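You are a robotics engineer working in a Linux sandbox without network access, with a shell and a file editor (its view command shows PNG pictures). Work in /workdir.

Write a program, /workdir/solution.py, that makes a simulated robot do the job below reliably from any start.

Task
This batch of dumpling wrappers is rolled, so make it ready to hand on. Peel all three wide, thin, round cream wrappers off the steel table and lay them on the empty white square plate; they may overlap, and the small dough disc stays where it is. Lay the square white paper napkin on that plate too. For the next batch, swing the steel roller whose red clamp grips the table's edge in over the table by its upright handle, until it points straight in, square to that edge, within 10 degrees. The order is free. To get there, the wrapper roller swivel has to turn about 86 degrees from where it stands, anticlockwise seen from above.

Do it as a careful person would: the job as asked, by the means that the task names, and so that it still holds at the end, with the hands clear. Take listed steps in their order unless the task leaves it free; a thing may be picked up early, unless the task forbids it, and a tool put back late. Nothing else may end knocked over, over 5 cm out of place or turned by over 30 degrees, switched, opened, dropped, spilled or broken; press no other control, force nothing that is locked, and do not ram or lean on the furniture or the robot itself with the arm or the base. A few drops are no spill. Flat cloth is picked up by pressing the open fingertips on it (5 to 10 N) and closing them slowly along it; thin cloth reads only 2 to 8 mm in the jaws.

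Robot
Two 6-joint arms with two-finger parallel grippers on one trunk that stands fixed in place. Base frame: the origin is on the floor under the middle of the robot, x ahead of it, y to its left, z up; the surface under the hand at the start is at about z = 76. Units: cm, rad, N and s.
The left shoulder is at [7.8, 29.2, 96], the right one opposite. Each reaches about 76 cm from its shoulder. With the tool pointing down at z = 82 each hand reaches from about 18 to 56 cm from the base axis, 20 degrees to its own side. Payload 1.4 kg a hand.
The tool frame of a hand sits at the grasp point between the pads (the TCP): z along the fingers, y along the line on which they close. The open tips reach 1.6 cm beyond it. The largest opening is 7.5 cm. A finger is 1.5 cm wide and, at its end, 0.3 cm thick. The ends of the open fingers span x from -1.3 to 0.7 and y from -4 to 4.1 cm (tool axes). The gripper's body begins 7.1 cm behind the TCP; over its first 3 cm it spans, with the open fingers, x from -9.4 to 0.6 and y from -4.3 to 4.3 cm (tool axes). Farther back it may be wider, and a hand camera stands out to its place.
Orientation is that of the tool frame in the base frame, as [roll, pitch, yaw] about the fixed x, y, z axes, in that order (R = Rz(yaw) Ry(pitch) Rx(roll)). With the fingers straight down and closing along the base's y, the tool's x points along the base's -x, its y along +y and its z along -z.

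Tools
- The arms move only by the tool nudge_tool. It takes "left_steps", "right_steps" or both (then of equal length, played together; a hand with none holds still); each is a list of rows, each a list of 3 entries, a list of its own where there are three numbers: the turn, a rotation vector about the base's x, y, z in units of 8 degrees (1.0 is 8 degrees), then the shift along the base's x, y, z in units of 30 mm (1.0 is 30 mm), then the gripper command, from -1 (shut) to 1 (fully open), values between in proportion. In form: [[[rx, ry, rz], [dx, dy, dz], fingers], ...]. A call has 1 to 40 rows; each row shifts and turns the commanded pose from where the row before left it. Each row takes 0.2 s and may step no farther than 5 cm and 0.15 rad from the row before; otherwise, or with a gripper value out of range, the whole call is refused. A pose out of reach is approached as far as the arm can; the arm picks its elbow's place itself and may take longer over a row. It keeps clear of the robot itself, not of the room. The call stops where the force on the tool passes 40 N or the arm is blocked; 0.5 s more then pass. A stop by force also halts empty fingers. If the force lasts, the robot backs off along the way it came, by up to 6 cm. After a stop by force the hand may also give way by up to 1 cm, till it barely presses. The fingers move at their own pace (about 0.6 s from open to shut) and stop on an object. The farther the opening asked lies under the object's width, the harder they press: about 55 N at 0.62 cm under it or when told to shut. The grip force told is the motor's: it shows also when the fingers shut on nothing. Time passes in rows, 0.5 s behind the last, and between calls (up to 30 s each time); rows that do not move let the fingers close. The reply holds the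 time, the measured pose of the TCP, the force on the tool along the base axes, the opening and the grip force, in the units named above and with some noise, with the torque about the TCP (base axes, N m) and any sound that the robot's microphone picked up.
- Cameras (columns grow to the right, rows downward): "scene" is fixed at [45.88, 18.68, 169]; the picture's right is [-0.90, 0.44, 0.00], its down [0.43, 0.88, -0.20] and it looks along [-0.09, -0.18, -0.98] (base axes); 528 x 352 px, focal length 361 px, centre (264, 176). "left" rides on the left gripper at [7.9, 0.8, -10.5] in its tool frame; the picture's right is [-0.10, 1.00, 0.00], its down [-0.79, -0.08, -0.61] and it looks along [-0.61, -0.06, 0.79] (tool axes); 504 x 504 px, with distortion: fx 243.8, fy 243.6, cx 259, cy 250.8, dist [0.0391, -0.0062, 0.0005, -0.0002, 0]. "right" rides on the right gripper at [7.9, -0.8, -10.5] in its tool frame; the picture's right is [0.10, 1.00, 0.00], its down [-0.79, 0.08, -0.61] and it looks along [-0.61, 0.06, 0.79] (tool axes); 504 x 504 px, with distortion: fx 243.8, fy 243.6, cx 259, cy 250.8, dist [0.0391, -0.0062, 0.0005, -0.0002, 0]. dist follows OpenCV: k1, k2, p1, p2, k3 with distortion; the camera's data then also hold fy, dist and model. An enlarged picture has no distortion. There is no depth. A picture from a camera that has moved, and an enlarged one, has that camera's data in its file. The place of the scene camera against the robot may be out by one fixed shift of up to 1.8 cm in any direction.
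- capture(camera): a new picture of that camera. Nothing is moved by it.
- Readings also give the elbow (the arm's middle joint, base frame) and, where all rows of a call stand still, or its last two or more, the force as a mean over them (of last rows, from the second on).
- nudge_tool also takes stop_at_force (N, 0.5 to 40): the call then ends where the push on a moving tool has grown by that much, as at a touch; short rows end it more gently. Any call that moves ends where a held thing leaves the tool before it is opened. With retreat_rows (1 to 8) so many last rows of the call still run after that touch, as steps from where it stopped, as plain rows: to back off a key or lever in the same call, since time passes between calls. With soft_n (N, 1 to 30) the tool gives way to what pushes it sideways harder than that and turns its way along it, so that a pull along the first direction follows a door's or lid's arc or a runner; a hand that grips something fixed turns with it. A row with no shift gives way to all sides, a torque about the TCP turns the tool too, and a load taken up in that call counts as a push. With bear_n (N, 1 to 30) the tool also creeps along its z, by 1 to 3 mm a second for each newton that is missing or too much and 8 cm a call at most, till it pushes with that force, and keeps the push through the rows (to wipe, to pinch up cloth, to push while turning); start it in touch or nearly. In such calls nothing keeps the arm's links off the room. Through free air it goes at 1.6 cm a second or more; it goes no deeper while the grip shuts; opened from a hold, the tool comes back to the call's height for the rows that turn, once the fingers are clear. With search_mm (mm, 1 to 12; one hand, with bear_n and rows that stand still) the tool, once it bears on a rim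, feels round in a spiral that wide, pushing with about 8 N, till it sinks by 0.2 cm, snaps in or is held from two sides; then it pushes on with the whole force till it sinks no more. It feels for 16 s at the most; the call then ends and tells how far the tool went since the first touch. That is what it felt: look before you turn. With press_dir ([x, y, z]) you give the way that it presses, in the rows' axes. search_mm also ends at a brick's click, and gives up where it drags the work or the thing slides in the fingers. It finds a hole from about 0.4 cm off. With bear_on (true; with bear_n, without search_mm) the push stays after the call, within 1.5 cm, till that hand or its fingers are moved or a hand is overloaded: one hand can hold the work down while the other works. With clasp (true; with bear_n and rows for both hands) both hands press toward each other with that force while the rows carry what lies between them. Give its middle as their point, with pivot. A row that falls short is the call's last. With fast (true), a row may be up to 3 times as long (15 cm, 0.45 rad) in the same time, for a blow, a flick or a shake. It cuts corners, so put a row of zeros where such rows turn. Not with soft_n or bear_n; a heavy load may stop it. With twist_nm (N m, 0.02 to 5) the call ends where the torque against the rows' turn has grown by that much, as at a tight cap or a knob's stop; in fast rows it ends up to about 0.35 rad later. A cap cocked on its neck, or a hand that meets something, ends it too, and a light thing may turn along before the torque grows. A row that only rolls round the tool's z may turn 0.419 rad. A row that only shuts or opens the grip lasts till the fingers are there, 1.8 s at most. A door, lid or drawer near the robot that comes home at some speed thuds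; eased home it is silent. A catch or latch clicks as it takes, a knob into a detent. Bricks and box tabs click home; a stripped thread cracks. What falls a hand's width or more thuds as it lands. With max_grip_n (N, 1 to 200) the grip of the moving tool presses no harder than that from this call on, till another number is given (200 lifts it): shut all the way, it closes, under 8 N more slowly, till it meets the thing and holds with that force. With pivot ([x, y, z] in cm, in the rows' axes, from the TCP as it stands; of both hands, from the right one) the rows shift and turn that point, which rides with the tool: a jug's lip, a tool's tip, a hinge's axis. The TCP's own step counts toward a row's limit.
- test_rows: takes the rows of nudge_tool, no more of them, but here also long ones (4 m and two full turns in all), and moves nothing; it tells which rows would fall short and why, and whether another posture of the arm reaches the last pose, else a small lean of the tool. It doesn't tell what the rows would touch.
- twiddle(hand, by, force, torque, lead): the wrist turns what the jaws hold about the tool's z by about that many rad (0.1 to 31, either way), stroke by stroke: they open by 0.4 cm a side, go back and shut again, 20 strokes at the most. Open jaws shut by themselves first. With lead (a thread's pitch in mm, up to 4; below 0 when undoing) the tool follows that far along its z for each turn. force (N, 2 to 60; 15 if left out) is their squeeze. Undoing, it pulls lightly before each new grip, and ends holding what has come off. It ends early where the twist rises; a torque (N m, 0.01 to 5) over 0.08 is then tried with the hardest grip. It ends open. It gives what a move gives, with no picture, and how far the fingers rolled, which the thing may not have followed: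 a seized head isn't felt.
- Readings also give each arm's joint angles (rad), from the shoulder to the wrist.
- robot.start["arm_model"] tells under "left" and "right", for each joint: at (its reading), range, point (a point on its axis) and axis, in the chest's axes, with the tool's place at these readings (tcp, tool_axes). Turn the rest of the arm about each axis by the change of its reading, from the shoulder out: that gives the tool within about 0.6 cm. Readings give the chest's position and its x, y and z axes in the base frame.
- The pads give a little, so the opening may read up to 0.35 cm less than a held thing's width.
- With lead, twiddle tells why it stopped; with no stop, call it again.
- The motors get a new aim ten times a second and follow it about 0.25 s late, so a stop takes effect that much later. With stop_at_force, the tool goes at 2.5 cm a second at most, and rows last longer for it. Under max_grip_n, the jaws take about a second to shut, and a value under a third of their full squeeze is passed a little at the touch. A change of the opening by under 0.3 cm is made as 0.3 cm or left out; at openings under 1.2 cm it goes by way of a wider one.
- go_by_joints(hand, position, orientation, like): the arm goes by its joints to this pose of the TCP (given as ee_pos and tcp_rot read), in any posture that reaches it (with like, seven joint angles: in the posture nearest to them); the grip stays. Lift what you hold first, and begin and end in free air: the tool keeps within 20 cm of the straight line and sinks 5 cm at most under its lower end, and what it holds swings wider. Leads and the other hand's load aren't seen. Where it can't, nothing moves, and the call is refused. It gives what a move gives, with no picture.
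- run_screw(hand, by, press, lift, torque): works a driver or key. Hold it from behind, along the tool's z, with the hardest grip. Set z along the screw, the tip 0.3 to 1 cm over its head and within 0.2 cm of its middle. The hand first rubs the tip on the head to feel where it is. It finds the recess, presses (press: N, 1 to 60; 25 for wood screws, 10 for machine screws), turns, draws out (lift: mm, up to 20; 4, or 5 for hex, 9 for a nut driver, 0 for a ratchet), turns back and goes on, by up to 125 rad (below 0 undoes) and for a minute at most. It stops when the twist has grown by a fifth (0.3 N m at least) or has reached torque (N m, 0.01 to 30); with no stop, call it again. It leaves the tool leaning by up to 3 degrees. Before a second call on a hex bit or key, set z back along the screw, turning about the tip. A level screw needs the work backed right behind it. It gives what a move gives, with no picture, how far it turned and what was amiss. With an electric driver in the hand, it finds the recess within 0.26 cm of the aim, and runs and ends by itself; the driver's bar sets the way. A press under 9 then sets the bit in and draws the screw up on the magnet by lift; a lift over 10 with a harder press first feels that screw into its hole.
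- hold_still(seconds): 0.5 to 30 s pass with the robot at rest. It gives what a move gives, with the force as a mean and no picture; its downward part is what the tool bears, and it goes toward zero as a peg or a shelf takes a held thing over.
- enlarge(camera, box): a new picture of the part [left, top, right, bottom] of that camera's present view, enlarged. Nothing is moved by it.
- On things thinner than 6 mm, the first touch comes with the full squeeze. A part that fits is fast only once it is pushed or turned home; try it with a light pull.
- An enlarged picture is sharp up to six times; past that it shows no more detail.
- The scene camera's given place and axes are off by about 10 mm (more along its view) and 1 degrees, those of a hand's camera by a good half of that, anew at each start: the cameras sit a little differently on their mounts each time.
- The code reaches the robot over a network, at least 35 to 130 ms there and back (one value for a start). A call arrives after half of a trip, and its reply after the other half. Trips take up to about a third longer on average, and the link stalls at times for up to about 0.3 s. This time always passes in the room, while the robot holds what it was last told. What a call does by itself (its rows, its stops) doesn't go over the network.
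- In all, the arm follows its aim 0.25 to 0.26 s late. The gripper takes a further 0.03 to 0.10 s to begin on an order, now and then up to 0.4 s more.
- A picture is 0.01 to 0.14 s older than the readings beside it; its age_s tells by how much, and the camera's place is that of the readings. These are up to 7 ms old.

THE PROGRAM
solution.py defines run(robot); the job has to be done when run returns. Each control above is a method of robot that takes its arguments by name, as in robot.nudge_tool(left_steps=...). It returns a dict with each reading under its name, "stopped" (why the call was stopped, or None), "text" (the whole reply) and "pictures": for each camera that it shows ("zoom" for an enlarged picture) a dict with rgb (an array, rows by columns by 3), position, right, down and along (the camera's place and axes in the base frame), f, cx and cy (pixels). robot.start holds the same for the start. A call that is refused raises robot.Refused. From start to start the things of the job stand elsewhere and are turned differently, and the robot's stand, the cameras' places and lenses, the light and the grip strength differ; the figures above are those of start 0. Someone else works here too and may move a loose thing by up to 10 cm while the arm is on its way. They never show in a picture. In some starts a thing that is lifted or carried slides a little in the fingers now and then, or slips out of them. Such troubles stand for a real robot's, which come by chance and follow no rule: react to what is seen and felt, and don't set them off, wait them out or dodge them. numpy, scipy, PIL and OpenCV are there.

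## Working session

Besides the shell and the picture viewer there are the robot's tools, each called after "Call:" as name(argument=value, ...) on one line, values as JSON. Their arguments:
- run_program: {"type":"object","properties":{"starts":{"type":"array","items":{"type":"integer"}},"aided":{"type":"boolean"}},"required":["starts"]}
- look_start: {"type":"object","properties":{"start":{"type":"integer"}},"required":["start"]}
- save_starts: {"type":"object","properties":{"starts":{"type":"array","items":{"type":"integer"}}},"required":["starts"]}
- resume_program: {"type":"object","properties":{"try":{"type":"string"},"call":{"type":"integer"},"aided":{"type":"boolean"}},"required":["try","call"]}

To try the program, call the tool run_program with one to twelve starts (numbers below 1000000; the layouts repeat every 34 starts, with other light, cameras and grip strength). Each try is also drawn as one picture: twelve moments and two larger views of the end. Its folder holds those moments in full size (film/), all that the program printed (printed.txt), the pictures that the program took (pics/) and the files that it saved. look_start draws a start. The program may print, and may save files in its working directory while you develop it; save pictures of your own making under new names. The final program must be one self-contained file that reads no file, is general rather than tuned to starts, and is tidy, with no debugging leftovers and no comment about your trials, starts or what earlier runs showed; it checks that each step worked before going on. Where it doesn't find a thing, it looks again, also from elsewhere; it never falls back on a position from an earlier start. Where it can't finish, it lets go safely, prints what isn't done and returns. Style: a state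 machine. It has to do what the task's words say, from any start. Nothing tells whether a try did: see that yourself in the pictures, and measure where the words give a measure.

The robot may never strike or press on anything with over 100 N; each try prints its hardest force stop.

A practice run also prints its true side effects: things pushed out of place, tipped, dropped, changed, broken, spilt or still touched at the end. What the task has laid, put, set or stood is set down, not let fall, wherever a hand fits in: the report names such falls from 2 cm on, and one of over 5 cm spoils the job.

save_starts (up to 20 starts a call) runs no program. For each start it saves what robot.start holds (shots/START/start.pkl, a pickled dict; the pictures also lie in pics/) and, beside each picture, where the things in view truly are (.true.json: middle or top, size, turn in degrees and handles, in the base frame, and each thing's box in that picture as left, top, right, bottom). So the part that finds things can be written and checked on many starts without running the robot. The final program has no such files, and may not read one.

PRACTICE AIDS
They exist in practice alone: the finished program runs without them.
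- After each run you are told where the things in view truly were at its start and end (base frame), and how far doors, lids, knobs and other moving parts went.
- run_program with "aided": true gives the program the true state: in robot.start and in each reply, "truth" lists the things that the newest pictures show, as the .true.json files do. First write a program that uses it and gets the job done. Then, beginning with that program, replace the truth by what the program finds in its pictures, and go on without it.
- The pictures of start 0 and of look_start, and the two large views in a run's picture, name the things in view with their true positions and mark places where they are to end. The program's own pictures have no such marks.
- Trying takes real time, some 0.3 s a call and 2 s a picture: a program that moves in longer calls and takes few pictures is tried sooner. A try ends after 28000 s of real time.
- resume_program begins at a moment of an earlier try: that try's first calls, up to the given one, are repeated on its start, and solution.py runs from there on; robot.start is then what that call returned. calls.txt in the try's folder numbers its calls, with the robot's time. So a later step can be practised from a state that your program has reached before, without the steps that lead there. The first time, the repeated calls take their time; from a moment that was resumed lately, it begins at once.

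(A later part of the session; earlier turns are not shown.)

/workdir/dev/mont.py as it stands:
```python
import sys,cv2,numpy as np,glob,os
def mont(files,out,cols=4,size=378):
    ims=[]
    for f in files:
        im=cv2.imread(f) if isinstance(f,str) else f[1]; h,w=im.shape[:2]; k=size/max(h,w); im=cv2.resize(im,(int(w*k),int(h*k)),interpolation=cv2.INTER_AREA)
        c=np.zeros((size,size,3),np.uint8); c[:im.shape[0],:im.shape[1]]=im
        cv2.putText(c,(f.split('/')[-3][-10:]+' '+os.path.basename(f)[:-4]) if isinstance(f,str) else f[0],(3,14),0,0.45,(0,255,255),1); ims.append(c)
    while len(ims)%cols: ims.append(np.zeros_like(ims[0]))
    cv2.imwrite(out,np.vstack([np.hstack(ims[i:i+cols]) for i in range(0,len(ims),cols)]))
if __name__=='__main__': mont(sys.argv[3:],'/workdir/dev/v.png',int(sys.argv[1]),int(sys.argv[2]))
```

Call:
run_program(starts=[20,23,2,27,31,12], aided=true)

```text
start 20: the program ran to its end; ended at 33 s after 30 calls; force stops 0; side effects: none; picture: runs/005_start20/film.png
truly, at the start (base frame, cm): finished dumpling wrapper middle [59.0, 26.0, 76.1], its own corners [[56.2, 28.9, 76.1], [56.2, 23.3, 76.1], [61.9, 23.0, 76.1], [61.8, 28.7, 76.1]], 100% lying open; plate of wrappers middle [48.4, 10.8, 77.0], turned 6.0 degrees; finished dumpling wrapper middle [47.0, 26.0, 76.1], its own corners [[44.1, 28.9, 76.1], [44.2, 23.2, 76.1], [50.0, 23.0, 76.1], [49.9, 28.9, 76.1]], 100% lying open; finished dumpling wrapper middle [65.0, 14.0, 76.1], its own corners [[62.2, 17.0, 76.1], [61.9, 11.1, 76.1], [68.1, 11.5, 76.1], [68.0, 16.8, 76.1]], 100% lying open; paper napkin middle [65.0, -3.0, 76.1], its own corners [[58.9, 0.5, 76.0], [60.9, -8.7, 76.0], [70.5, -6.9, 76.0], [68.7, 2.4, 76.1]], 100%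 lying open; wrapper roller swivel middle [37.6, -17.1, 78.1], turned to 0.0 degrees (shut 0.0, open 360.0); wrapper roller middle [39.0, -30.6, 78.0], turned to 0.0 degrees (shut 0.0, open 360.0); wrapper roller handle middle [40.8, -43.0, 81.7], turned to -0.0 degrees (shut 0.0, open 30.0); dough disc middle [45.0, -9.0, 76.5]
truly, at the end (base frame, cm): finished dumpling wrapper middle [59.0, 26.0, 76.1], its own corners [[56.2, 28.9, 76.1], [56.2, 23.3, 76.1], [61.9, 23.0, 76.1], [61.8, 28.7, 76.1]], 100% lying open; plate of wrappers middle [48.4, 10.8, 77.0], turned 6.0 degrees; finished dumpling wrapper middle [47.0, 26.0, 76.1], its own corners [[44.1, 28.9, 76.1], [44.2, 23.2, 76.1], [50.0, 23.0, 76.1], [49.9, 28.9, 76.1]], 100% lying open; finished dumpling wrapper middle [65.0, 14.0, 76.1], its own corners [[62.2, 17.0, 76.1], [61.9, 11.1, 76.1], [68.1, 11.5, 76.1], [68.0, 16.8, 76.1]], 100% lying open; paper napkin middle [65.0, -3.0, 76.1], its own corners [[58.9, 0.5, 76.0], [60.9, -8.7, 76.0], [70.5, -6.9, 76.0], [68.7, 2.4, 76.1]], 100% lying open; wrapper roller swivel middle [37.6, -17.1, 78.1], turned to 0.0 degrees (shut 0.0, open 360.0); wrapper roller handle middle [40.8, -43.0, 81.7], turned to -0.0 degrees (shut 0.0, open 30.0); wrapper roller middle [39.0, -30.6, 78.0], turned to 0.0 degrees (shut 0.0, open 360.0); dough disc middle [45.0, -9.0, 76.5]; dough piece middle [70.2, -22.9, 77.2]
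truly, parts that move: wrapper roller swivel turns from 0 (shut) to 360 (open) degrees: 0 at the start, 0 to 0 on the way, 0 at the end; wrapper roller turns from 0 (shut) to 360 (open) degrees: 0 at the start, 0 to 0 on the way, 0 at the end; wrapper roller handle turns from 0 (shut) to 30 (open) degrees: -0 at the start, -0 to -0 on the way, -0 at the end
t 0.8 pos [26.95  3.35 98.52] cmd [26.94  3.33 98.53] rot err [0. 0. 0.] F [0.2 0.5 0.1] M [0.02, -0.01, 0.02] w 7.49 0.0 stop None []
 t 1.6 pos [ 31.71 -23.39 101.38] cmd [ 31.71 -23.38 101.38] rot err [0. 0. 0.] F [ 0.7  0.  -0.8] M [0.02, -0.03, 0.0] w 7.49 0.0 stop None []
 t 3.1 pos [ 26.66 -37.55 100.21] cmd [ 26.67 -37.52 100.  ] rot err [-0.5  0.3 -0.2] F [3.9 1.1 3.7] M [-0.03, 0.03, -0.07] w 7.49 0.0 stop None []
 t 5.3 pos [25.7  33.6  99.98] cmd [ 25.7   33.47 100.  ] rot err [0.4 0.1 0.5] F [ 4.3 -0.9  2.6] M [0.04, -0.04, 0.1] w 7.49 0.1 stop None []
 t 8.0 pos [ 30.32  58.97 103.  ] cmd [ 30.43  59.11 103.  ] rot err [ 0.1 -0.2 -0.7] F [-3.6 -3.6 -3.7] M [0.03, -0.07, -0.05] w 7.49 0.2 stop None []
 t 10.4 pos [ 43.18  36.48 103.01] cmd [ 43.42  36.6  103.  ] rot err [-0.2 -0.3 -0.2] F [-6.1  0.2 -3.6] M [-0.02, -0.01, -0.08] w 7.49 0.1 stop None []
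 t 12.7 pos [ 38.71  11.13 103.11] cmd [ 38.91  11.   103.  ] rot err [-0.1  0.  -0.3] F [ 0.2  0.1 -0.3] M [0.01, 0.01, -0.04] w 7.49 0.0 stop None []
 t 15.1 pos [52.12 26.28 88.63] cmd [51.91 26.54 88.  ] rot err [-0.3 -0.9 -0.2] F [ 6.  -0.5  2.6] M [-0.04, 0.05, 0.0] w 7.49 0.1 stop None []
 t 17.0 pos [46.53 11.45 92.52] cmd [46.43 11.69 92.  ] rot err [-0.5 -0.9 -0. ] F [-2.1  1.5  1. ] M [0.0, 0.0, -0.05] w 7.49 0.1 stop None []
 t 18.8 pos [47.61 25.86 87.37] cmd [48.02 25.9  88.  ] rot err [0.2 1.2 0.3] F [-4.2  0.1 -0.8] M [0.03, 0.01, -0.01] w 7.49 0.1 stop None []
 t 20.5 pos [55.09 16.68 88.3 ] cmd [55.2  16.66 88.  ] rot err [-0.1 -0.2  0. ] F [ 2.6 -0.3  1. ] M [0.01, 0.08, -0.01] w 7.49 0.1 stop None []
 t 22.2 pos [54.37  2.93 88.11] cmd [54.39  2.93 88.  ] rot err [-0.2  0.  -0.1] F [ 6.3 -3.2  1.5] M [0.02, 0.1, -0.08] w 7.49 0.1 stop None []
 t 23.6 pos [53.97  3.18 92.09] cmd [54.39  2.93 98.  ] rot err [ 0.4  1.2 -0.1] F [ 3.8 -1.7 -0.8] M [0.03, 0.11, -0.03] w 7.49 0.0 stop None []
 t 26.5 pos [25.9  33.61 94.41] cmd [ 25.7   33.47 100.  ] rot err [ 0.3 -0.7  0.6] F [ 0.8 -1.  -1.5] M [0.07, -0.09, 0.1] w 7.49 0.1 stop None []
 t 28.2 pos [ 36.05 -30.3  103.03] cmd [ 36.1  -30.06 103.  ] rot err [ 0.  -0.4 -0.3] F [-5.  -1.3 -3.6] M [0.0, -0.06, 0.0] w 7.49 0.0 stop None []
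 t 30.3 pos [ 34.08 -40.93  92.08] cmd [ 34.07 -40.98  92.  ] rot err [-0.   0.7  0. ] F [ 3.5 -0.9  1.3] M [0.0, 0.03, -0.02] w 7.49 0.1 stop None []
shut t 32.9 pos [ 34.01 -40.93  91.98] cmd [ 34.07 -40.98  92.  ] rot err [-0.   0.7  0.1] F [3.3 0.1 0.7] M [-0.01, 0.08, 0.0] w 0.0 43.8 stop None []

start 23: the program ran to its end; ended at 33 s after 29 calls; force stops 0; side effects: none; picture: runs/005_start23/film.png
truly, at the start (base frame, cm): finished dumpling wrapper middle [23.3, 67.2, 76.1], its own corners [[19.3, 67.2, 76.1], [23.3, 63.3, 76.1], [27.5, 67.1, 76.1], [23.4, 71.1, 76.1]], 100% lying open; plate of wrappers middle [25.5, 41.4, 77.0], turned -129.0 degrees; finished dumpling wrapper middle [14.8, 58.7, 76.1], its own corners [[10.7, 58.7, 76.1], [14.8, 54.8, 76.1], [19.1, 58.7, 76.1], [14.8, 62.7, 76.1]], 100% lying open; finished dumpling wrapper middle [36.0, 62.9, 76.1], its own corners [[32.0, 63.1, 76.1], [35.9, 58.7, 76.1], [40.0, 63.4, 76.1], [36.2, 67.1, 76.1]], 100% lying open; paper napkin middle [48.1, 51.0, 76.1], its own corners [[41.3, 49.1, 76.0], [49.2, 44.0, 76.0], [54.7, 52.1, 76.0], [46.8, 57.4, 76.1]], 100% lying open; wrapper roller swivel middle [38.7, 21.6, 78.1], turned to 0.0 degrees (shut 0.0, open 360.0); dough disc middle [38.2, 32.5, 76.5]; wrapper roller middle [49.2, 13.1, 78.0], turned to 0.0 degrees (shut 0.0, open 360.0); wrapper roller handle middle [59.3, 5.6, 81.7], turned to -0.0 degrees (shut 0.0, open 30.0); dough piece middle [48.0, 62.1, 77.2]
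truly, at the end (base frame, cm): finished dumpling wrapper middle [23.3, 67.2, 76.1], its own corners [[19.3, 67.2, 76.1], [23.3, 63.3, 76.1], [27.5, 67.1, 76.1], [23.4, 71.1, 76.1]], 100% lying open; plate of wrappers middle [25.5, 41.4, 77.0], turned -129.0 degrees; finished dumpling wrapper middle [14.8, 58.7, 76.1], its own corners [[10.7, 58.7, 76.1], [14.8, 54.8, 76.1], [19.1, 58.7, 76.1], [14.8, 62.7, 76.1]], 100% lying open; finished dumpling wrapper middle [36.0, 62.9, 76.1], its own corners [[32.0, 63.1, 76.1], [35.9, 58.7, 76.1], [40.0, 63.4, 76.1], [36.2, 67.1, 76.1]], 100% lying open; paper napkin middle [48.1, 51.0, 76.1], its own corners [[41.3, 49.1, 76.0], [49.2, 44.0, 76.0], [54.7, 52.1, 76.0], [46.8, 57.4, 76.1]], 100% lying open; wrapper roller swivel middle [38.7, 21.6, 78.1], turned to 0.0 degrees (shut 0.0, open 360.0); wrapper roller handle middle [59.3, 5.6, 81.7], turned to -0.0 degrees (shut 0.0, open 30.0); wrapper roller middle [49.2, 13.1, 78.0], turned to 0.0 degrees (shut 0.0, open 360.0); dough disc middle [38.2, 32.5, 76.5]
truly, parts that move: wrapper roller swivel turns from 0 (shut) to 360 (open) degrees: 0 at the start, 0 to 0 on the way, 0 at the end; wrapper roller turns from 0 (shut) to 360 (open) degrees: 0 at the start, 0 to 0 on the way, 0 at the end; wrapper roller handle turns from 0 (shut) to 30 (open) degrees: -0 at the start, -0 to -0 on the way, -0 at the end
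 t 0.8 pos [25.95 29.65 97.78] cmd [26.07 29.64 98.  ] rot err [-0.   0.4  0.1] F [-1.4 -0.8 -2.2] M [0.01, -0.07, 0.04] w 7.5 0.0 stop None []
 t 1.6 pos [26.97  2.06 97.91] cmd [27.13  2.17 98.  ] rot err [-0.  -0.   0.1] F [-2.2 -2.6 -3.8] M [0.04, -0.02, 0.0] w 7.5 0.1 stop None []
 t 4.1 pos [ 26.23 -37.41  99.7 ] cmd [ 26.67 -37.52 100.  ] rot err [-0.   0.8 -0.4] F [-2.2  1.9 -1.9] M [-0.09, 0.04, -0.07] w 7.5 0.0 stop None []
 t 5.5 pos [ 25.72  33.4  100.08] cmd [ 25.7   33.47 100.  ] rot err [ 0.2  0.2 -0.1] F [ 3.3 -1.7  2.2] M [0.01, 0.05, 0.05] w 7.5 0.0 stop None []
 t 8.0 pos [ 30.5   58.7  103.04] cmd [ 30.43  59.11 103.  ] rot err [-0.2 -0.  -0.6] F [-1.4 -4.3 -1. ] M [-0.03, 0.0, -0.01] w 7.5 0.1 stop None []
 t 10.3 pos [ 43.38  36.43 103.07] cmd [ 43.42  36.6  103.  ] rot err [-0.2 -0.  -0.4] F [-4.3  0.4 -2.9] M [-0.07, -0.06, -0.05] w 7.5 0.1 stop None []
 t 12.5 pos [ 38.81  10.92 103.19] cmd [ 38.91  11.   103.  ] rot err [-0.4 -0.2 -0.2] F [-2.7  1.5 -2. ] M [-0.02, 0.0, -0.01] w 7.5 0.0 stop None []
 t 16.9 pos [23.95 67.86 88.47] cmd [23.73 68.13 88.  ] rot err [ 0.3 -0.6 -0.3] F [ 1.1  2.1 -0.1] M [-0.08, -0.03, -0.04] w 7.5 0.1 stop None []
 t 19.1 pos [25.77 41.42 92.03] cmd [25.33 41.3  92.  ] rot err [-0.3 -0.3 -0.1] F [3.1 3.2 0.5] M [-0.04, -0.05, -0.01] w 7.5 0.2 stop None []
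 t 21.6 pos [15.13 59.42 88.11] cmd [15.1  59.68 88.  ] rot err [-0.  -0.  -0.2] F [-1.5 -4.2 -0.7] M [-0.01, 0.0, -0.06] w 7.5 0.0 stop None []
 t 23.6 pos [35.82 62.55 88.55] cmd [35.65 62.51 88.  ] rot err [ 0.7 -0.8  0.2] F [0.6 0.4 2.1] M [0.0, -0.02, 0.06] w 7.5 0.0 stop None []
 t 25.5 pos [45.85 49.7  88.48] cmd [45.83 49.87 88.  ] rot err [ 0.1 -0.4 -0.1] F [-1.7 -1.7 -0.3] M [-0.03, -0.01, -0.02] w 7.5 0.1 stop None []
 t 26.5 pos [45.84 49.74 92.82] cmd [45.83 49.87 98.  ] rot err [-0.  -0.2 -0. ] F [8.  4.2 1.7] M [-0.01, 0.05, 0.0] w 7.5 0.2 stop None []
 t 29.1 pos [43.23 15.26 97.9 ] cmd [ 43.29  15.52 103.  ] rot err [-0.8 -0.8 -0.2] F [-4.1  2.  -1.8] M [-0.1, -0.02, -0.08] w 7.5 0.1 stop None []
 t 31.0 pos [53.31  7.64 87.34] cmd [53.18  7.75 92.  ] rot err [-0.9 -0.4  0.3] F [-0.7  0.1  2.4] M [-0.02, 0.05, -0.04] w 7.5 0.0 stop None []
shut t 33.2 pos [53.27  7.64 87.11] cmd [53.18  7.75 92.  ] rot err [-0.6 -0.6  0.2] F [-3.7 -0.4  0.8] M [-0.05, 0.01, 0.04] w 0.0 39.8 stop None []

start 2: the program ran to its end; ended at 32 s after 30 calls; force stops 0; side effects: none; picture: runs/005_start2/film.png
truly, at the start (base frame, cm): finished dumpling wrapper middle [64.0, 31.0, 76.1], its own corners [[61.2, 33.9, 76.1], [61.2, 28.3, 76.1], [66.9, 28.0, 76.1], [66.8, 33.7, 76.1]], 100% lying open; plate of wrappers middle [49.7, 14.9, 77.0], turned -165.0 degrees; finished dumpling wrapper middle [52.0, 31.0, 76.1], its own corners [[49.1, 33.9, 76.1], [49.2, 28.2, 76.1], [55.0, 28.0, 76.1], [54.9, 33.9, 76.1]], 100% lying open; finished dumpling wrapper middle [70.0, 19.0, 76.1], its own corners [[67.2, 22.0, 76.1], [66.9, 16.1, 76.1], [73.1, 16.5, 76.1], [73.0, 21.8, 76.1]], 100% lying open; paper napkin middle [70.0, 2.0, 76.1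], its own corners [[63.9, 5.5, 76.0], [65.9, -3.7, 76.0], [75.5, -1.9, 76.0], [73.7, 7.4, 76.1]], 100% lying open; wrapper roller swivel middle [42.6, -12.1, 78.1], turned to 0.0 degrees (shut 0.0, open 360.0); wrapper roller middle [44.0, -25.6, 78.0], turned to 0.0 degrees (shut 0.0, open 360.0); wrapper roller handle middle [45.8, -38.0, 81.7], turned to -0.0 degrees (shut 0.0, open 30.0); dough disc middle [50.0, -4.0, 76.5]
truly, at the end (base frame, cm): finished dumpling wrapper middle [64.0, 31.0, 76.1], its own corners [[61.2, 33.9, 76.1], [61.2, 28.3, 76.1], [66.9, 28.0, 76.1], [66.8, 33.7, 76.1]], 100% lying open; plate of wrappers middle [49.7, 14.9, 77.0], turned -165.0 degrees; finished dumpling wrapper middle [52.0, 31.0, 76.1], its own corners [[49.1, 33.9, 76.1], [49.2, 28.2, 76.1], [55.0, 28.0, 76.1], [54.9, 33.9, 76.1]], 100% lying open; finished dumpling wrapper middle [70.0, 19.0, 76.1], its own corners [[67.2, 22.0, 76.1], [66.9, 16.1, 76.1], [73.1, 16.5, 76.1], [73.0, 21.8, 76.1]], 100% lying open; paper napkin middle [70.0, 2.0, 76.1], its own corners [[63.9, 5.5, 76.0], [65.9, -3.7, 76.0], [75.5, -1.9, 76.0], [73.7, 7.4, 76.1]], 100% lying open; wrapper roller swivel middle [42.6, -12.1, 78.1], turned to 0.0 degrees (shut 0.0, open 360.0); wrapper roller handle middle [45.8, -38.0, 81.7], turned to -0.0 degrees (shut 0.0, open 30.0); wrapper roller middle [44.0, -25.6, 78.0], turned to 0.0 degrees (shut 0.0, open 360.0); dough disc middle [50.0, -4.0, 76.5]; dough piece middle [75.2, -17.9, 77.2]
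truly, parts that move: wrapper roller swivel turns from 0 (shut) to 360 (open) degrees: 0 at the start, 0 to 0 on the way, 0 at the end; wrapper roller turns from 0 (shut) to 360 (open) degrees: 0 at the start, 0 to 0 on the way, 0 at the end; wrapper roller handle turns from 0 (shut) to 30 (open) degrees: -0 at the start, -0 to -0 on the way, -0 at the end
1    7.6  101.45] cmd [ 26.1    7.59 101.45] rot err [0. 0. 0.] F [-0.4  0.3 -1. ] M [-0.02, -0.01, 0.0] w 7.5 0.1 stop None []
 t 1.6 pos [ 32.81 -21.85  99.64] cmd [ 32.8  -21.84  99.64] rot err [ 0.1 -0.  -0.1] F [ 0.   0.4 -0.1] M [0.02, 0.01, -0.01] w 7.5 0.1 stop None []
 t 3.1 pos [ 26.57 -37.52 100.11] cmd [ 26.67 -37.52 100.  ] rot err [-0.3  0.3 -0.4] F [1.  0.1 2. ] M [0.02, 0.03, -0.05] w 7.5 0.0 stop None []
 t 5.1 pos [ 25.73  33.41 100.08] cmd [ 25.7   33.47 100.  ] rot err [ 0.3 -0.1  0.2] F [ 2.  -0.4  2.3] M [0.04, 0.05, 0.07] w 7.5 0.0 stop None []
 t 7.6 pos [ 30.5   58.97 103.3 ] cmd [ 30.43  59.11 103.  ] rot err [ 0.2 -0.2 -0.4] F [2.7 1.8 1.8] M [-0.01, 0.05, -0.07] w 7.5 0.0 stop None []
 t 9.8 pos [ 43.52  36.6  102.95] cmd [ 43.42  36.6  103.  ] rot err [-0.1 -0.2  0.2] F [ 0.6 -0.4 -0.3] M [0.01, 0.01, 0.02] w 7.5 0.0 stop None []
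 t 12.1 pos [ 38.91  11.03 103.05] cmd [ 38.91  11.   103.  ] rot err [-0.2 -0.1  0.3] F [-3.6  2.2 -1.7] M [0.0, 0.01, -0.01] w 7.5 0.0 stop None []
 t 14.6 pos [54.89 30.47 88.28] cmd [54.8  30.84 88.  ] rot err [ 0.1 -0.4 -0.5] F [-8.5  0.2 -1.6] M [-0.01, -0.05, -0.02] w 7.5 0.1 stop None []
 t 16.4 pos [47.98 15.44 92.31] cmd [47.88 15.53 92.  ] rot err [-0.2 -0.7 -0. ] F [-2.7  1.2 -0.8] M [-0.02, -0.02, -0.05] w 7.5 0.1 stop None []
 t 18.4 pos [50.3  30.93 88.3 ] cmd [50.24 30.96 88.  ] rot err [ 0.3 -0.5  0.1] F [ 4.8 -0.4  1.7] M [0.07, 0.04, 0.04] w 7.5 0.1 stop None []
 t 20.0 pos [58.49 20.98 88.56] cmd [58.83 20.92 88.  ] rot err [-0.3 -0.1  0.2] F [-3.8 -0.5 -0.6] M [-0.01, 0.02, 0.0] w 7.5 0.0 stop None []
 t 21.6 pos [57.96  7.25 88.47] cmd [58.22  7.15 88.  ] rot err [-0.3 -0.1  0.2] F [-10.2   3.9  -1.3] M [-0.05, 0.0, 0.01] w 7.5 0.1 stop None []
 t 22.8 pos [58.23  7.16 93.44] cmd [58.22  7.15 98.  ] rot err [-0.5 -0.8  0.2] F [-3.9  1.4  0.6] M [-0.06, -0.06, -0.03] w 7.5 0.0 stop None []
 t 25.6 pos [25.95 33.58 94.75] cmd [ 25.7   33.47 100.  ] rot err [ 0.2 -0.3 -0.1] F [3.4 1.1 1.3] M [0.03, -0.05, -0.02] w 7.5 0.1 stop None []
 t 27.4 pos [ 40.74 -25.38 103.3 ] cmd [ 41.12 -25.45 103.  ] rot err [-0.1 -0.1 -0.4] F [-4.6 -1.3 -3.3] M [-0.02, -0.01, 0.01] w 7.5 0.0 stop None []
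 t 29.3 pos [ 38.98 -37.16  92.13] cmd [ 38.75 -37.05  92.  ] rot err [-0.1  0.4 -0.2] F [ 4.4 -0.7  0.8] M [0.0, 0.05, -0.04] w 7.5 0.0 stop None []
shut t 31.5 pos [ 38.94 -37.18  92.12] cmd [ 38.75 -37.05  92.  ] rot err [0.1 0.4 0.1] F [ 1.8  0.5 -0.3] M [-0.03, -0.05, -0.07] w 0.0 45.7 stop None []

start 27: the program ran to its end; ended at 37 s after 29 calls; force stops 0; side effects: none; picture: runs/005_start27/film.png
truly, at the start (base frame, cm): finished dumpling wrapper middle [23.3, 60.1, 76.1], its own corners [[19.3, 60.2, 76.1], [23.3, 56.2, 76.1], [27.5, 60.0, 76.1], [23.4, 64.1, 76.1]], 100% lying open; plate of wrappers middle [26.6, 33.4, 77.0], turned 139.0 degrees; finished dumpling wrapper middle [14.8, 51.6, 76.1], its own corners [[10.7, 51.6, 76.1], [14.8, 47.7, 76.1], [19.1, 51.6, 76.1], [14.8, 55.7, 76.1]], 100% lying open; finished dumpling wrapper middle [36.1, 55.9, 76.1], its own corners [[32.0, 56.0, 76.1], [35.9, 51.7, 76.1], [40.0, 56.3, 76.1], [36.2, 60.0, 76.1]], 100% lying open; paper napkin middle [48.1, 43.9, 76.1], its own corners [[41.3, 42.0, 76.0], [49.2, 36.9, 76.0], [54.7, 45.0, 76.0], [46.9, 50.3, 76.1]], 100% lying open; wrapper roller swivel middle [38.7, 14.5, 78.1], turned to 0.0 degrees (shut 0.0, open 360.0); wrapper roller middle [49.2, 6.0, 78.0], turned to 0.0 degrees (shut 0.0, open 360.0); dough disc middle [38.2, 25.4, 76.5]; wrapper roller handle middle [59.3, -1.5, 81.7], turned to -0.0 degrees (shut 0.0, open 30.0); dough piece middle [48.0, 55.0, 77.2]; dough piece middle [43.3, 65.7, 77.1]; dough piece middle [55.2, 52.4, 77.2]; dough piece middle [52.0, 58.5, 77.2]; dough piece middle [42.1, 68.6, 77.2]; dough piece middle [51.7, 61.8, 77.3]; dough piece middle [45.9, 67.2, 77.2]
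truly, at the end (base frame, cm): finished dumpling wrapper middle [23.3, 60.1, 76.1], its own corners [[19.3, 60.2, 76.1], [23.3, 56.2, 76.1], [27.5, 60.0, 76.1], [23.4, 64.1, 76.1]], 100% lying open; plate of wrappers middle [26.6, 33.4, 77.0], turned 139.0 degrees; finished dumpling wrapper middle [14.8, 51.6, 76.1], its own corners [[10.7, 51.6, 76.1], [14.8, 47.7, 76.1], [19.1, 51.6, 76.1], [14.8, 55.7, 76.1]], 100% lying open; finished dumpling wrapper middle [36.1, 55.9, 76.1], its own corners [[32.0, 56.0, 76.1], [35.9, 51.7, 76.1], [40.0, 56.3, 76.1], [36.2, 60.0, 76.1]], 100% lying open; paper napkin middle [48.1, 43.9, 76.1], its own corners [[41.3, 42.0, 76.0], [49.2, 36.9, 76.0], [54.7, 45.0, 76.0], [46.9, 50.3, 76.1]], 100% lying open; wrapper roller swivel middle [38.7, 14.5, 78.1], turned to 0.0 degrees (shut 0.0, open 360.0); wrapper roller handle middle [59.3, -1.5, 81.7], turned to -0.0 degrees (shut 0.0, open 30.0); wrapper roller middle [49.2, 6.0, 78.0], turned to 0.0 degrees (shut 0.0, open 360.0); dough disc middle [38.2, 25.4, 76.5]; dough piece middle [65.9, 33.5, 77.2]; dough piece middle [64.9, 36.3, 77.3]; dough piece middle [64.8, 41.1, 77.2]
truly, parts that move: wrapper roller swivel turns from 0 (shut) to 360 (open) degrees: 0 at the start, 0 to 0 on the way, 0 at the end; wrapper roller turns from 0 (shut) to 360 (open) degrees: 0 at the start, 0 to 0 on the way, 0 at the end; wrapper roller handle turns from 0 (shut) to 30 (open) degrees: -0 at the start, -0 to -0 on the way, -0 at the end
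 t 0.8 pos [ 26.79  39.94 101.16] cmd [ 26.79  39.96 101.16] rot err [0. 0. 0.] F [-0.7  0.   0.5] M [-0.02, 0.01, 0.02] w 7.5 0.1 stop None []
 t 1.9 pos [27.09  5.05 98.22] cmd [26.84  4.69 98.  ] rot err [ 1.3 -1.   0.1] F [-5.2 -7.4 -3.3] M [0.19, -0.1, 0.02] w 7.5 0.0 stop None []
 t 4.7 pos [ 26.52 -37.73  99.99] cmd [ 26.67 -37.52 100.  ] rot err [-0.3  0.6 -0.1] F [ 1.1  0.9 -0.2] M [-0.01, 0.08, -0.07] w 7.5 0.0 stop None []
 t 6.2 pos [ 25.79  33.57 100.12] cmd [ 25.7   33.47 100.  ] rot err [-0.3 -0.1 -0.1] F [0.5 3.  2.8] M [-0.01, 0.05, -0.04] w 7.5 0.1 stop None []
 t 8.9 pos [ 30.46  58.98 103.14] cmd [ 30.43  59.11 103.  ] rot err [ 0.1 -0.2 -0.6] F [-3.2 -4.4 -4.4] M [0.0, -0.03, -0.04] w 7.5 0.2 stop None []
 t 11.3 pos [ 43.27  36.45 103.24] cmd [ 43.42  36.6  103.  ] rot err [ 0.  -0.2  0.2] F [0.9 0.5 0.3] M [0.03, 0.06, 0.02] w 7.5 0.0 stop None []
 t 13.7 pos [ 38.73  10.99 103.35] cmd [ 38.91  11.   103.  ] rot err [-0.3 -0.1  0.2] F [-4.   2.5 -3.3] M [0.0, -0.04, 0.01] w 7.5 0.0 stop None []
 t 18.1 pos [23.78 60.66 88.23] cmd [23.81 60.99 88.  ] rot err [ 0.3 -0.3 -0.3] F [-2.3 -4.6  0.4] M [0.03, -0.07, -0.08] w 7.5 0.0 stop None []
 t 21.0 pos [26.6  33.45 91.91] cmd [26.4  33.37 92.  ] rot err [-0.2 -0.  -0.1] F [5.6 2.3 2. ] M [0.01, -0.01, -0.01] w 7.5 0.1 stop None []
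 t 24.2 pos [15.19 52.11 88.1 ] cmd [15.19 52.55 88.  ] rot err [-0.2  0.3 -0.4] F [-0.6 -0.5 -1. ] M [-0.01, 0.03, -0.03] w 7.5 0.0 stop None []
 t 26.4 pos [36.76 56.65 88.23] cmd [36.87 56.57 88.  ] rot err [ 0.3 -0.4  0.4] F [3.4 1.7 1. ] M [-0.02, 0.04, 0.06] w 7.5 0.2 stop None []
 t 28.4 pos [47.86 43.63 88.22] cmd [47.78 43.79 88.  ] rot err [ 0.1 -0.6  0. ] F [-11.1  -3.6  -1.8] M [0.11, -0.06, 0.03] w 7.5 0.0 stop None []
 t 29.6 pos [47.7  43.62 92.6 ] cmd [47.78 43.79 98.  ] rot err [ 0.1 -0.3  0. ] F [-9.7 -3.6 -3.1] M [0.05, -0.03, 0.02] w 7.5 0.1 stop None []
 t 32.3 pos [40.89 10.37 97.8 ] cmd [ 40.99  10.62 103.  ] rot err [-0.7 -0.8 -0.1] F [-0.2 -0.2  0.3] M [0.01, 0.0, 0.03] w 7.5 0.1 stop None []
 t 34.3 pos [53.39  1.42 86.92] cmd [53.52  1.28 92.  ] rot err [-0.2 -0.2  0.3] F [-6.1  4.  -0.4] M [0.0, 0.03, 0.01] w 7.5 0.0 stop None []
shut t 36.7 pos [53.59  1.29 86.95] cmd [53.52  1.28 92.  ] rot err [-0.4 -0.6  0.2] F [-0.6  0.4  1.7] M [-0.02, 0.05, 0.05] w 0.0 33.5 stop None []

start 31: the program ran to its end; ended at 35 s after 30 calls; force stops 0; side effects: none; picture: runs/005_start31/film.png
truly, at the start (base frame, cm): finished dumpling wrapper middle [59.0, 36.0, 76.1], its own corners [[56.2, 38.9, 76.1], [56.2, 33.3, 76.1], [61.9, 33.0, 76.1], [61.8, 38.7, 76.1]], 100% lying open; plate of wrappers middle [45.0, 20.3, 77.0], turned 95.0 degrees; finished dumpling wrapper middle [47.0, 36.0, 76.1], its own corners [[44.1, 38.9, 76.1], [44.2, 33.2, 76.1], [50.0, 33.0, 76.1], [49.9, 38.9, 76.1]], 100% lying open; finished dumpling wrapper middle [65.0, 24.0, 76.1], its own corners [[62.2, 27.0, 76.1], [61.9, 21.1, 76.1], [68.1, 21.5, 76.1], [68.0, 26.8, 76.1]], 100% lying open; paper napkin middle [65.0, 7.0, 76.1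], its own corners [[58.9, 10.5, 76.0], [60.9, 1.3, 76.0], [70.5, 3.1, 76.0], [68.7, 12.4, 76.1]], 100% lying open; wrapper roller swivel middle [37.6, -7.1, 78.1], turned to 0.0 degrees (shut 0.0, open 360.0); wrapper roller middle [39.0, -20.6, 78.0], turned to 0.0 degrees (shut 0.0, open 360.0); wrapper roller handle middle [40.8, -33.0, 81.7], turned to -0.0 degrees (shut 0.0, open 30.0); dough disc middle [45.0, 1.0, 76.5]; dough piece middle [70.2, -12.9, 77.2]; dough piece middle [71.6, -10.3, 77.3]; dough piece middle [74.9, -6.8, 77.2]; dough piece middle [75.8, -11.7, 77.1]; dough piece middle [77.2, -17.4, 77.2]
truly, at the end (base frame, cm): finished dumpling wrapper middle [59.0, 36.0, 76.1], its own corners [[56.2, 38.9, 76.1], [56.2, 33.3, 76.1], [61.9, 33.0, 76.1], [61.8, 38.7, 76.1]], 100% lying open; plate of wrappers middle [45.0, 20.3, 77.0], turned 95.0 degrees; finished dumpling wrapper middle [47.0, 36.0, 76.1], its own corners [[44.1, 38.9, 76.1], [44.2, 33.2, 76.1], [50.0, 33.0, 76.1], [49.9, 38.9, 76.1]], 100% lying open; finished dumpling wrapper middle [65.0, 24.0, 76.1], its own corners [[62.2, 27.0, 76.1], [61.9, 21.1, 76.1], [68.1, 21.5, 76.1], [68.0, 26.8, 76.1]], 100% lying open; paper napkin middle [65.0, 7.0, 76.1], its own corners [[58.9, 10.5, 76.0], [60.9, 1.3, 76.0], [70.5, 3.1, 76.0], [68.7, 12.4, 76.1]], 100% lying open; wrapper roller swivel middle [37.6, -7.1, 78.1], turned to 0.0 degrees (shut 0.0, open 360.0); wrapper roller handle middle [40.8, -33.0, 81.7], turned to -0.0 degrees (shut 0.0, open 30.0); wrapper roller middle [39.0, -20.6, 78.0], turned to 0.0 degrees (shut 0.0, open 360.0); dough disc middle [45.0, 1.0, 76.5]; dough piece middle [70.2, -12.9, 77.2]
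truly, parts that move: wrapper roller swivel turns from 0 (shut) to 360 (open) degrees: 0 at the start, 0 to 0 on the way, 0 at the end; wrapper roller turns from 0 (shut) to 360 (open) degrees: 0 at the start, 0 to 0 on the way, 0 at the end; wrapper roller handle turns from 0 (shut) to 30 (open) degrees: -0 at the start, -0 to -0 on the way, -0 at the end
.74 13.09 97.82] cmd [30.84 12.99 98.  ] rot err [0.1 0.2 0. ] F [-2.8  1.2 -2.3] M [-0.04, -0.02, -0.02] w 7.5 0.1 stop None []
 t 1.9 pos [ 35.98 -15.78  97.67] cmd [ 36.06 -15.78  98.  ] rot err [-0.1  0.4  0. ] F [-2.1 -1.4 -2.5] M [0.05, -0.07, 0.03] w 7.5 0.0 stop None []
 t 3.8 pos [ 26.87 -37.64 100.06] cmd [ 26.67 -37.52 100.  ] rot err [-0.4  0.4 -0.2] F [ 3.7 -0.7  1.8] M [0.0, 0.03, -0.09] w 7.5 0.0 stop None []
 t 5.6 pos [25.65 33.54 99.92] cmd [ 25.7   33.47 100.  ] rot err [0.2 0.1 0.3] F [ 3.4 -0.7  2.9] M [0.02, 0.08, 0.09] w 7.5 0.2 stop None []
 t 8.5 pos [ 30.49  58.98 103.14] cmd [ 30.43  59.11 103.  ] rot err [ 0.3 -0.3 -0.7] F [-2.7 -4.9 -2.7] M [0.02, -0.04, -0.08] w 7.5 0.1 stop None []
 t 10.9 pos [ 43.34  36.5  103.06] cmd [ 43.42  36.6  103.  ] rot err [-0.1 -0.4  0.3] F [-6.7 -2.2 -4.7] M [0.03, -0.04, 0.07] w 7.5 0.2 stop None []
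 t 13.3 pos [ 38.87  10.9  103.09] cmd [ 38.91  11.   103.  ] rot err [-0.2 -0.2  0.3] F [-2.9  3.3 -2. ] M [-0.05, -0.01, -0.03] w 7.5 0.0 stop None []
 t 15.9 pos [51.91 35.02 88.32] cmd [51.79 35.18 88.  ] rot err [-0.3 -0.8 -0.4] F [-10.4  -1.7  -2.5] M [-0.03, -0.01, -0.05] w 7.5 0.1 stop None []
 t 17.9 pos [44.85 20.2  91.42] cmd [44.8  20.35 92.  ] rot err [-0.   0.7  0.1] F [ 3.3 -1.7 -0.3] M [0.0, -0.03, 0.01] w 7.5 0.2 stop None []
 t 19.9 pos [48.07 36.09 88.22] cmd [48.01 36.15 88.  ] rot err [ 0.1 -0.3 -0.2] F [-6.1 -1.4 -0.9] M [0.04, -0.01, -0.01] w 7.5 0.1 stop None []
 t 21.8 pos [55.42 24.85 88.37] cmd [55.46 24.97 88.  ] rot err [-0.1 -0.5  0.2] F [-9.2  1.3 -1.9] M [0.0, -0.04, 0.03] w 7.5 0.1 stop None []
 t 23.6 pos [54.94 10.8  88.28] cmd [54.91 10.93 88.  ] rot err [-0.3 -0.4  0.3] F [-11.9   4.9  -2.6] M [0.0, -0.04, 0.01] w 7.5 0.0 stop None []
 t 25.0 pos [54.96 10.77 93.91] cmd [54.91 10.93 98.  ] rot err [-0.9 -1.7  0.3] F [-6.1  2.2  0.1] M [-0.03, -0.04, 0.01] w 7.5 0.0 stop None []
 t 27.7 pos [25.87 33.59 95.19] cmd [ 25.7   33.47 100.  ] rot err [ 0.5 -0.4  0.2] F [ 4.2 -1.1  1.3] M [0.04, -0.03, 0.06] w 7.5 0.0 stop None []
 t 30.0 pos [ 36.12 -21.   102.93] cmd [ 36.22 -20.93 103.  ] rot err [ 0.2 -0.3 -0.4] F [-6.6 -2.2 -5.4] M [0.05, -0.06, 0.01] w 7.5 0.1 stop None []
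 t 32.2 pos [ 33.6  -32.74  92.03] cmd [ 33.63 -32.82  92.  ] rot err [ 0.1  0.2 -0.2] F [1.4 1.3 1.1] M [-0.04, 0.06, -0.08] w 7.5 0.1 stop None []
shut t 34.6 pos [ 33.63 -32.72  92.03] cmd [ 33.63 -32.82  92.  ] rot err [0.  0.1 0.1] F [0.7 1.5 0.7] M [-0.03, 0.0, 0.03] w 0.0 43.1 stop None []

start 12: the program ran to its end; ended at 31 s after 30 calls; force stops 0; side effects: none; picture: runs/005_start12/film.png
truly, at the start (base frame, cm): finished dumpling wrapper middle [54.0, 31.0, 76.1], its own corners [[51.2, 33.9, 76.1], [51.2, 28.3, 76.1], [56.9, 28.0, 76.1], [56.8, 33.7, 76.1]], 100% lying open; plate of wrappers middle [38.6, 15.5, 77.0], turned 13.0 degrees; finished dumpling wrapper middle [42.0, 31.0, 76.1], its own corners [[39.1, 33.9, 76.1], [39.2, 28.2, 76.1], [45.0, 28.0, 76.1], [44.9, 33.9, 76.1]], 100% lying open; finished dumpling wrapper middle [60.0, 19.0, 76.1], its own corners [[57.2, 22.0, 76.1], [56.9, 16.1, 76.1], [63.1, 16.5, 76.1], [63.0, 21.8, 76.1]], 100% lying open; paper napkin middle [60.0, 2.0, 76.1], its own corners [[53.9, 5.5, 76.0], [55.9, -3.7, 76.0], [65.5, -1.9, 76.0], [63.7, 7.4, 76.1]], 100% lying open; wrapper roller swivel middle [32.6, -12.1, 78.1], turned to 0.0 degrees (shut 0.0, open 360.0); wrapper roller middle [34.0, -25.6, 78.0], turned to 0.0 degrees (shut 0.0, open 360.0); dough disc middle [40.0, -4.0, 76.5]; wrapper roller handle middle [35.8, -38.0, 81.7], turned to -0.0 degrees (shut 0.0, open 30.0); dough piece middle [65.2, -17.9, 77.2]; dough piece middle [66.5, -15.3, 77.3]; dough piece middle [67.9, 9.9, 77.2]; dough piece middle [71.1, 3.1, 77.2]; dough piece middle [69.9, -11.8, 77.2]; dough piece middle [70.8, -16.7, 77.1]; dough piece middle [72.2, -22.4, 77.2]
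truly, at the end (base frame, cm): finished dumpling wrapper middle [54.0, 31.0, 76.1], its own corners [[51.2, 33.9, 76.1], [51.2, 28.3, 76.1], [56.9, 28.0, 76.1], [56.8, 33.7, 76.1]], 100% lying open; plate of wrappers middle [38.6, 15.5, 77.0], turned 13.0 degrees; finished dumpling wrapper middle [42.0, 31.0, 76.1], its own corners [[39.1, 33.9, 76.1], [39.2, 28.2, 76.1], [45.0, 28.0, 76.1], [44.9, 33.9, 76.1]], 100% lying open; finished dumpling wrapper middle [60.0, 19.0, 76.1], its own corners [[57.2, 22.0, 76.1], [56.9, 16.1, 76.1], [63.1, 16.5, 76.1], [63.0, 21.8, 76.1]], 100% lying open; paper napkin middle [60.0, 2.0, 76.1], its own corners [[53.9, 5.5, 76.0], [55.9, -3.7, 76.0], [65.5, -1.9, 76.0], [63.7, 7.4, 76.1]], 100% lying open; wrapper roller swivel middle [32.6, -12.1, 78.1], turned to 0.0 degrees (shut 0.0, open 360.0); wrapper roller handle middle [35.8, -38.0, 81.7], turned to -0.0 degrees (shut 0.0, open 30.0); wrapper roller middle [34.0, -25.6, 78.0], turned to 0.0 degrees (shut 0.0, open 360.0); dough disc middle [40.0, -4.0, 76.5]; dough piece middle [65.2, -17.9, 77.2]
truly, parts that move: wrapper roller swivel turns from 0 (shut) to 360 (open) degrees: 0 at the start, 0 to 0 on the way, 0 at the end; wrapper roller turns from 0 (shut) to 360 (open) degrees: 0 at the start, 0 to 0 on the way, 0 at the end; wrapper roller handle turns from 0 (shut) to 30 (open) degrees: -0 at the start, -0 to -0 on the way, -0 at the end
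os [32.17  8.12 97.56] cmd [32.3   8.06 98.  ] rot err [ 0.3  0.3 -0.1] F [-3.3  2.9 -3.2] M [-0.04, -0.05, 0.0] w 7.5 0.0 stop None []
 t 1.7 pos [ 33.52 -20.39  97.85] cmd [ 33.61 -20.38  98.  ] rot err [ 0.1  0.2 -0. ] F [-3.5 -0.8 -1.4] M [0.0, -0.03, 0.03] w 7.5 0.1 stop None []
 t 3.2 pos [ 26.76 -37.57  99.98] cmd [ 26.67 -37.52 100.  ] rot err [-0.3  0.3 -0.3] F [2.  1.  0.1] M [-0.06, -0.02, -0.03] w 7.5 0.0 stop None []
 t 5.2 pos [ 25.72  33.31 100.21] cmd [ 25.7   33.47 100.  ] rot err [ 0.2 -0.   0.3] F [1.8 0.  0.3] M [0.07, 0.02, 0.1] w 7.5 0.2 stop None []
 t 7.7 pos [ 30.53  58.68 103.18] cmd [ 30.43  59.11 103.  ] rot err [ 0.3 -0.5 -0.6] F [-2.6 -3.9 -2.9] M [0.01, -0.03, -0.03] w 7.5 0.0 stop None []
 t 9.8 pos [ 43.33  36.44 103.28] cmd [ 43.42  36.6  103.  ] rot err [-0.1 -0.4  0.4] F [-3.1 -1.2 -1.4] M [-0.01, -0.06, 0.01] w 7.5 0.0 stop None []
 t 12.0 pos [ 38.84  10.85 102.93] cmd [ 38.91  11.   103.  ] rot err [-0.4 -0.1  0.3] F [-5.   2.7 -4.4] M [-0.09, -0.01, 0.0] w 7.5 0.1 stop None []
 t 14.2 pos [50.91 30.71 88.44] cmd [50.74 30.93 88.  ] rot err [-0.3 -0.7 -0.3] F [0.  0.1 0.3] M [0.0, 0.03, -0.05] w 7.5 0.1 stop None []
 t 16.2 pos [38.65 15.41 91.7 ] cmd [38.42 15.58 92.  ] rot err [-0.1  0.2  0.1] F [ 4.8 -1.8  0.5] M [-0.03, 0.02, 0.01] w 7.5 0.1 stop None []
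 t 18.0 pos [42.76 31.06 88.25] cmd [43.02 31.03 88.  ] rot err [ 0.1  0.1 -0.1] F [-3.8  0.1 -0.4] M [0.0, 0.04, -0.01] w 7.5 0.0 stop None []
 t 19.6 pos [51.5  20.63 88.51] cmd [51.65 20.7  88.  ] rot err [-0.2 -0.4  0.4] F [-9.7  2.1 -2.3] M [-0.01, -0.06, 0.05] w 7.5 0.1 stop None []
 t 21.2 pos [51.    6.52 88.48] cmd [51.07  6.63 88.  ] rot err [-0.5 -0.2  0.2] F [-3.9  1.1  0. ] M [-0.03, 0.02, 0.01] w 7.5 0.1 stop None []
 t 22.3 pos [51.13  6.54 92.13] cmd [51.07  6.63 98.  ] rot err [-0.2  0.2  0.3] F [-2.8  1.1  0.7] M [-0.12, -0.08, 0.04] w 7.5 0.2 stop None []
 t 25.0 pos [25.96 33.37 94.58] cmd [ 25.7   33.47 100.  ] rot err [ 0.5 -0.2  0.1] F [2.2 0.8 1.5] M [0.01, -0.04, -0.04] w 7.5 0.0 stop None []
 t 26.9 pos [ 31.   -25.59 103.01] cmd [ 31.14 -25.58 103.  ] rot err [ 0.4 -0.3 -0.2] F [-3.4 -0.1 -2.4] M [0.02, -0.03, 0.02] w 7.5 0.1 stop None []
 t 28.9 pos [ 28.81 -36.59  92.18] cmd [ 28.87 -36.59  92.  ] rot err [-0.3  0.1 -0.1] F [ 0.6  0.  -0.2] M [-0.02, 0.0, 0.01] w 7.5 0.0 stop None []
shut t 31.1 pos [ 28.8  -36.58  92.17] cmd [ 28.87 -36.59  92.  ] rot err [-0.3  0.1 -0.2] F [ 1.7 -1.   1.2] M [0.0, 0.03, 0.02] w 0.0 45.3 stop None []
```

```bash
cd /workdir; ls runs/005_start20 runs/005_start20/pics | tr '\n' ' '; python3 dev/mont.py 5 315 $(ls runs/005_start20/pics/*.png | tail -n +4 | head -10) $(ls runs/005_start23/pics/*.png | tail -n +4 | head -10)
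```

```text
runs/005_start20: calls.txt film film.png log.pkl pics printed.txt solution.py  runs/005_start20/pics: 000_left.json 000_left.png 000_right.json 000_right.png 000_scene.json 000_scene.png 006_scene.json 006_scene.png 007_zoom.json 007_zoom.png 009_left.json 009_left.png 011_left.json 011_left.png 014_left.json 014_left.png 016_left.json 016_left.png 018_left.json 018_left.png 021_left.json 021_left.png 023_left.json 023_left.png 025_left.json 025_left.png 030_right.json 030_right.png 032_right.json 032_right.png 035_right.json 035_right.png 
```

View /workdir/dev/v.png

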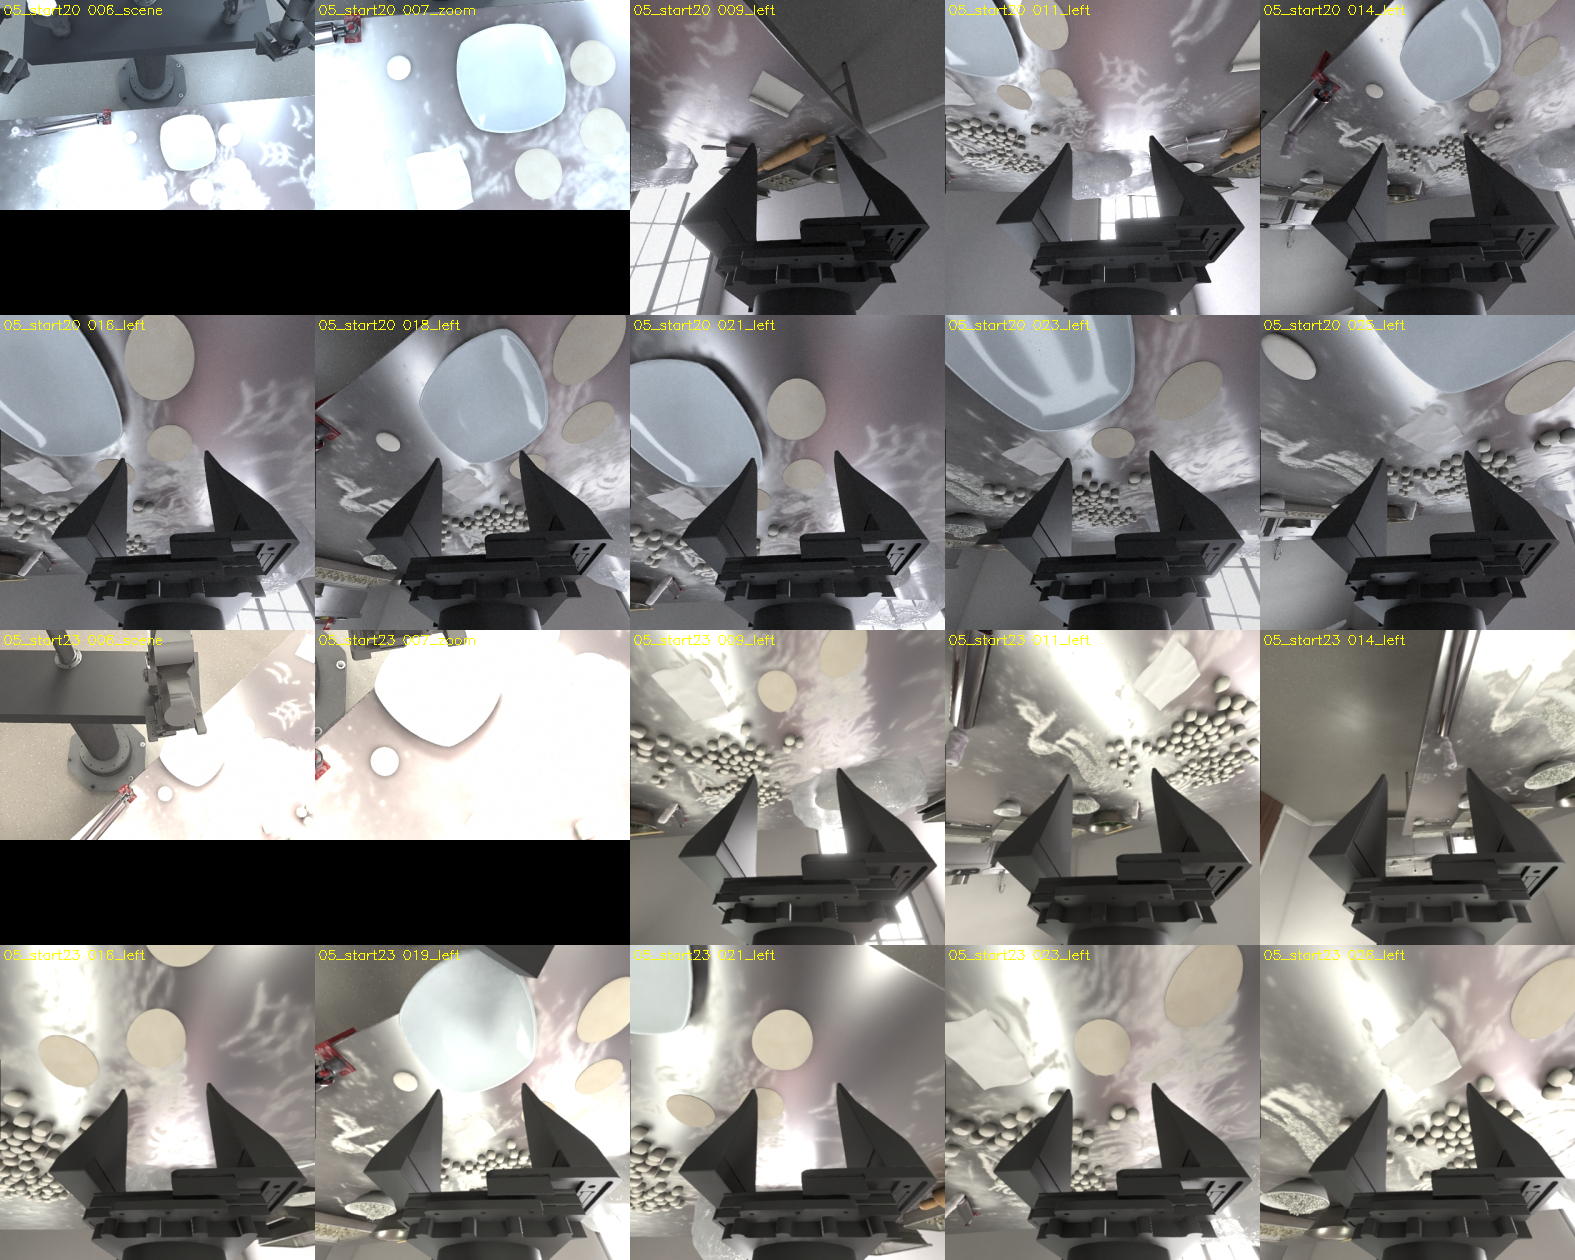

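```bash
cd /workdir; F=""; for s in 20 2 31 23; do F="$F $(ls runs/005_start$s/pics/*.png | tail -n 3|head -2)"; done; python3 dev/mont.py 4 400 $F
```

```text
(no output)
```

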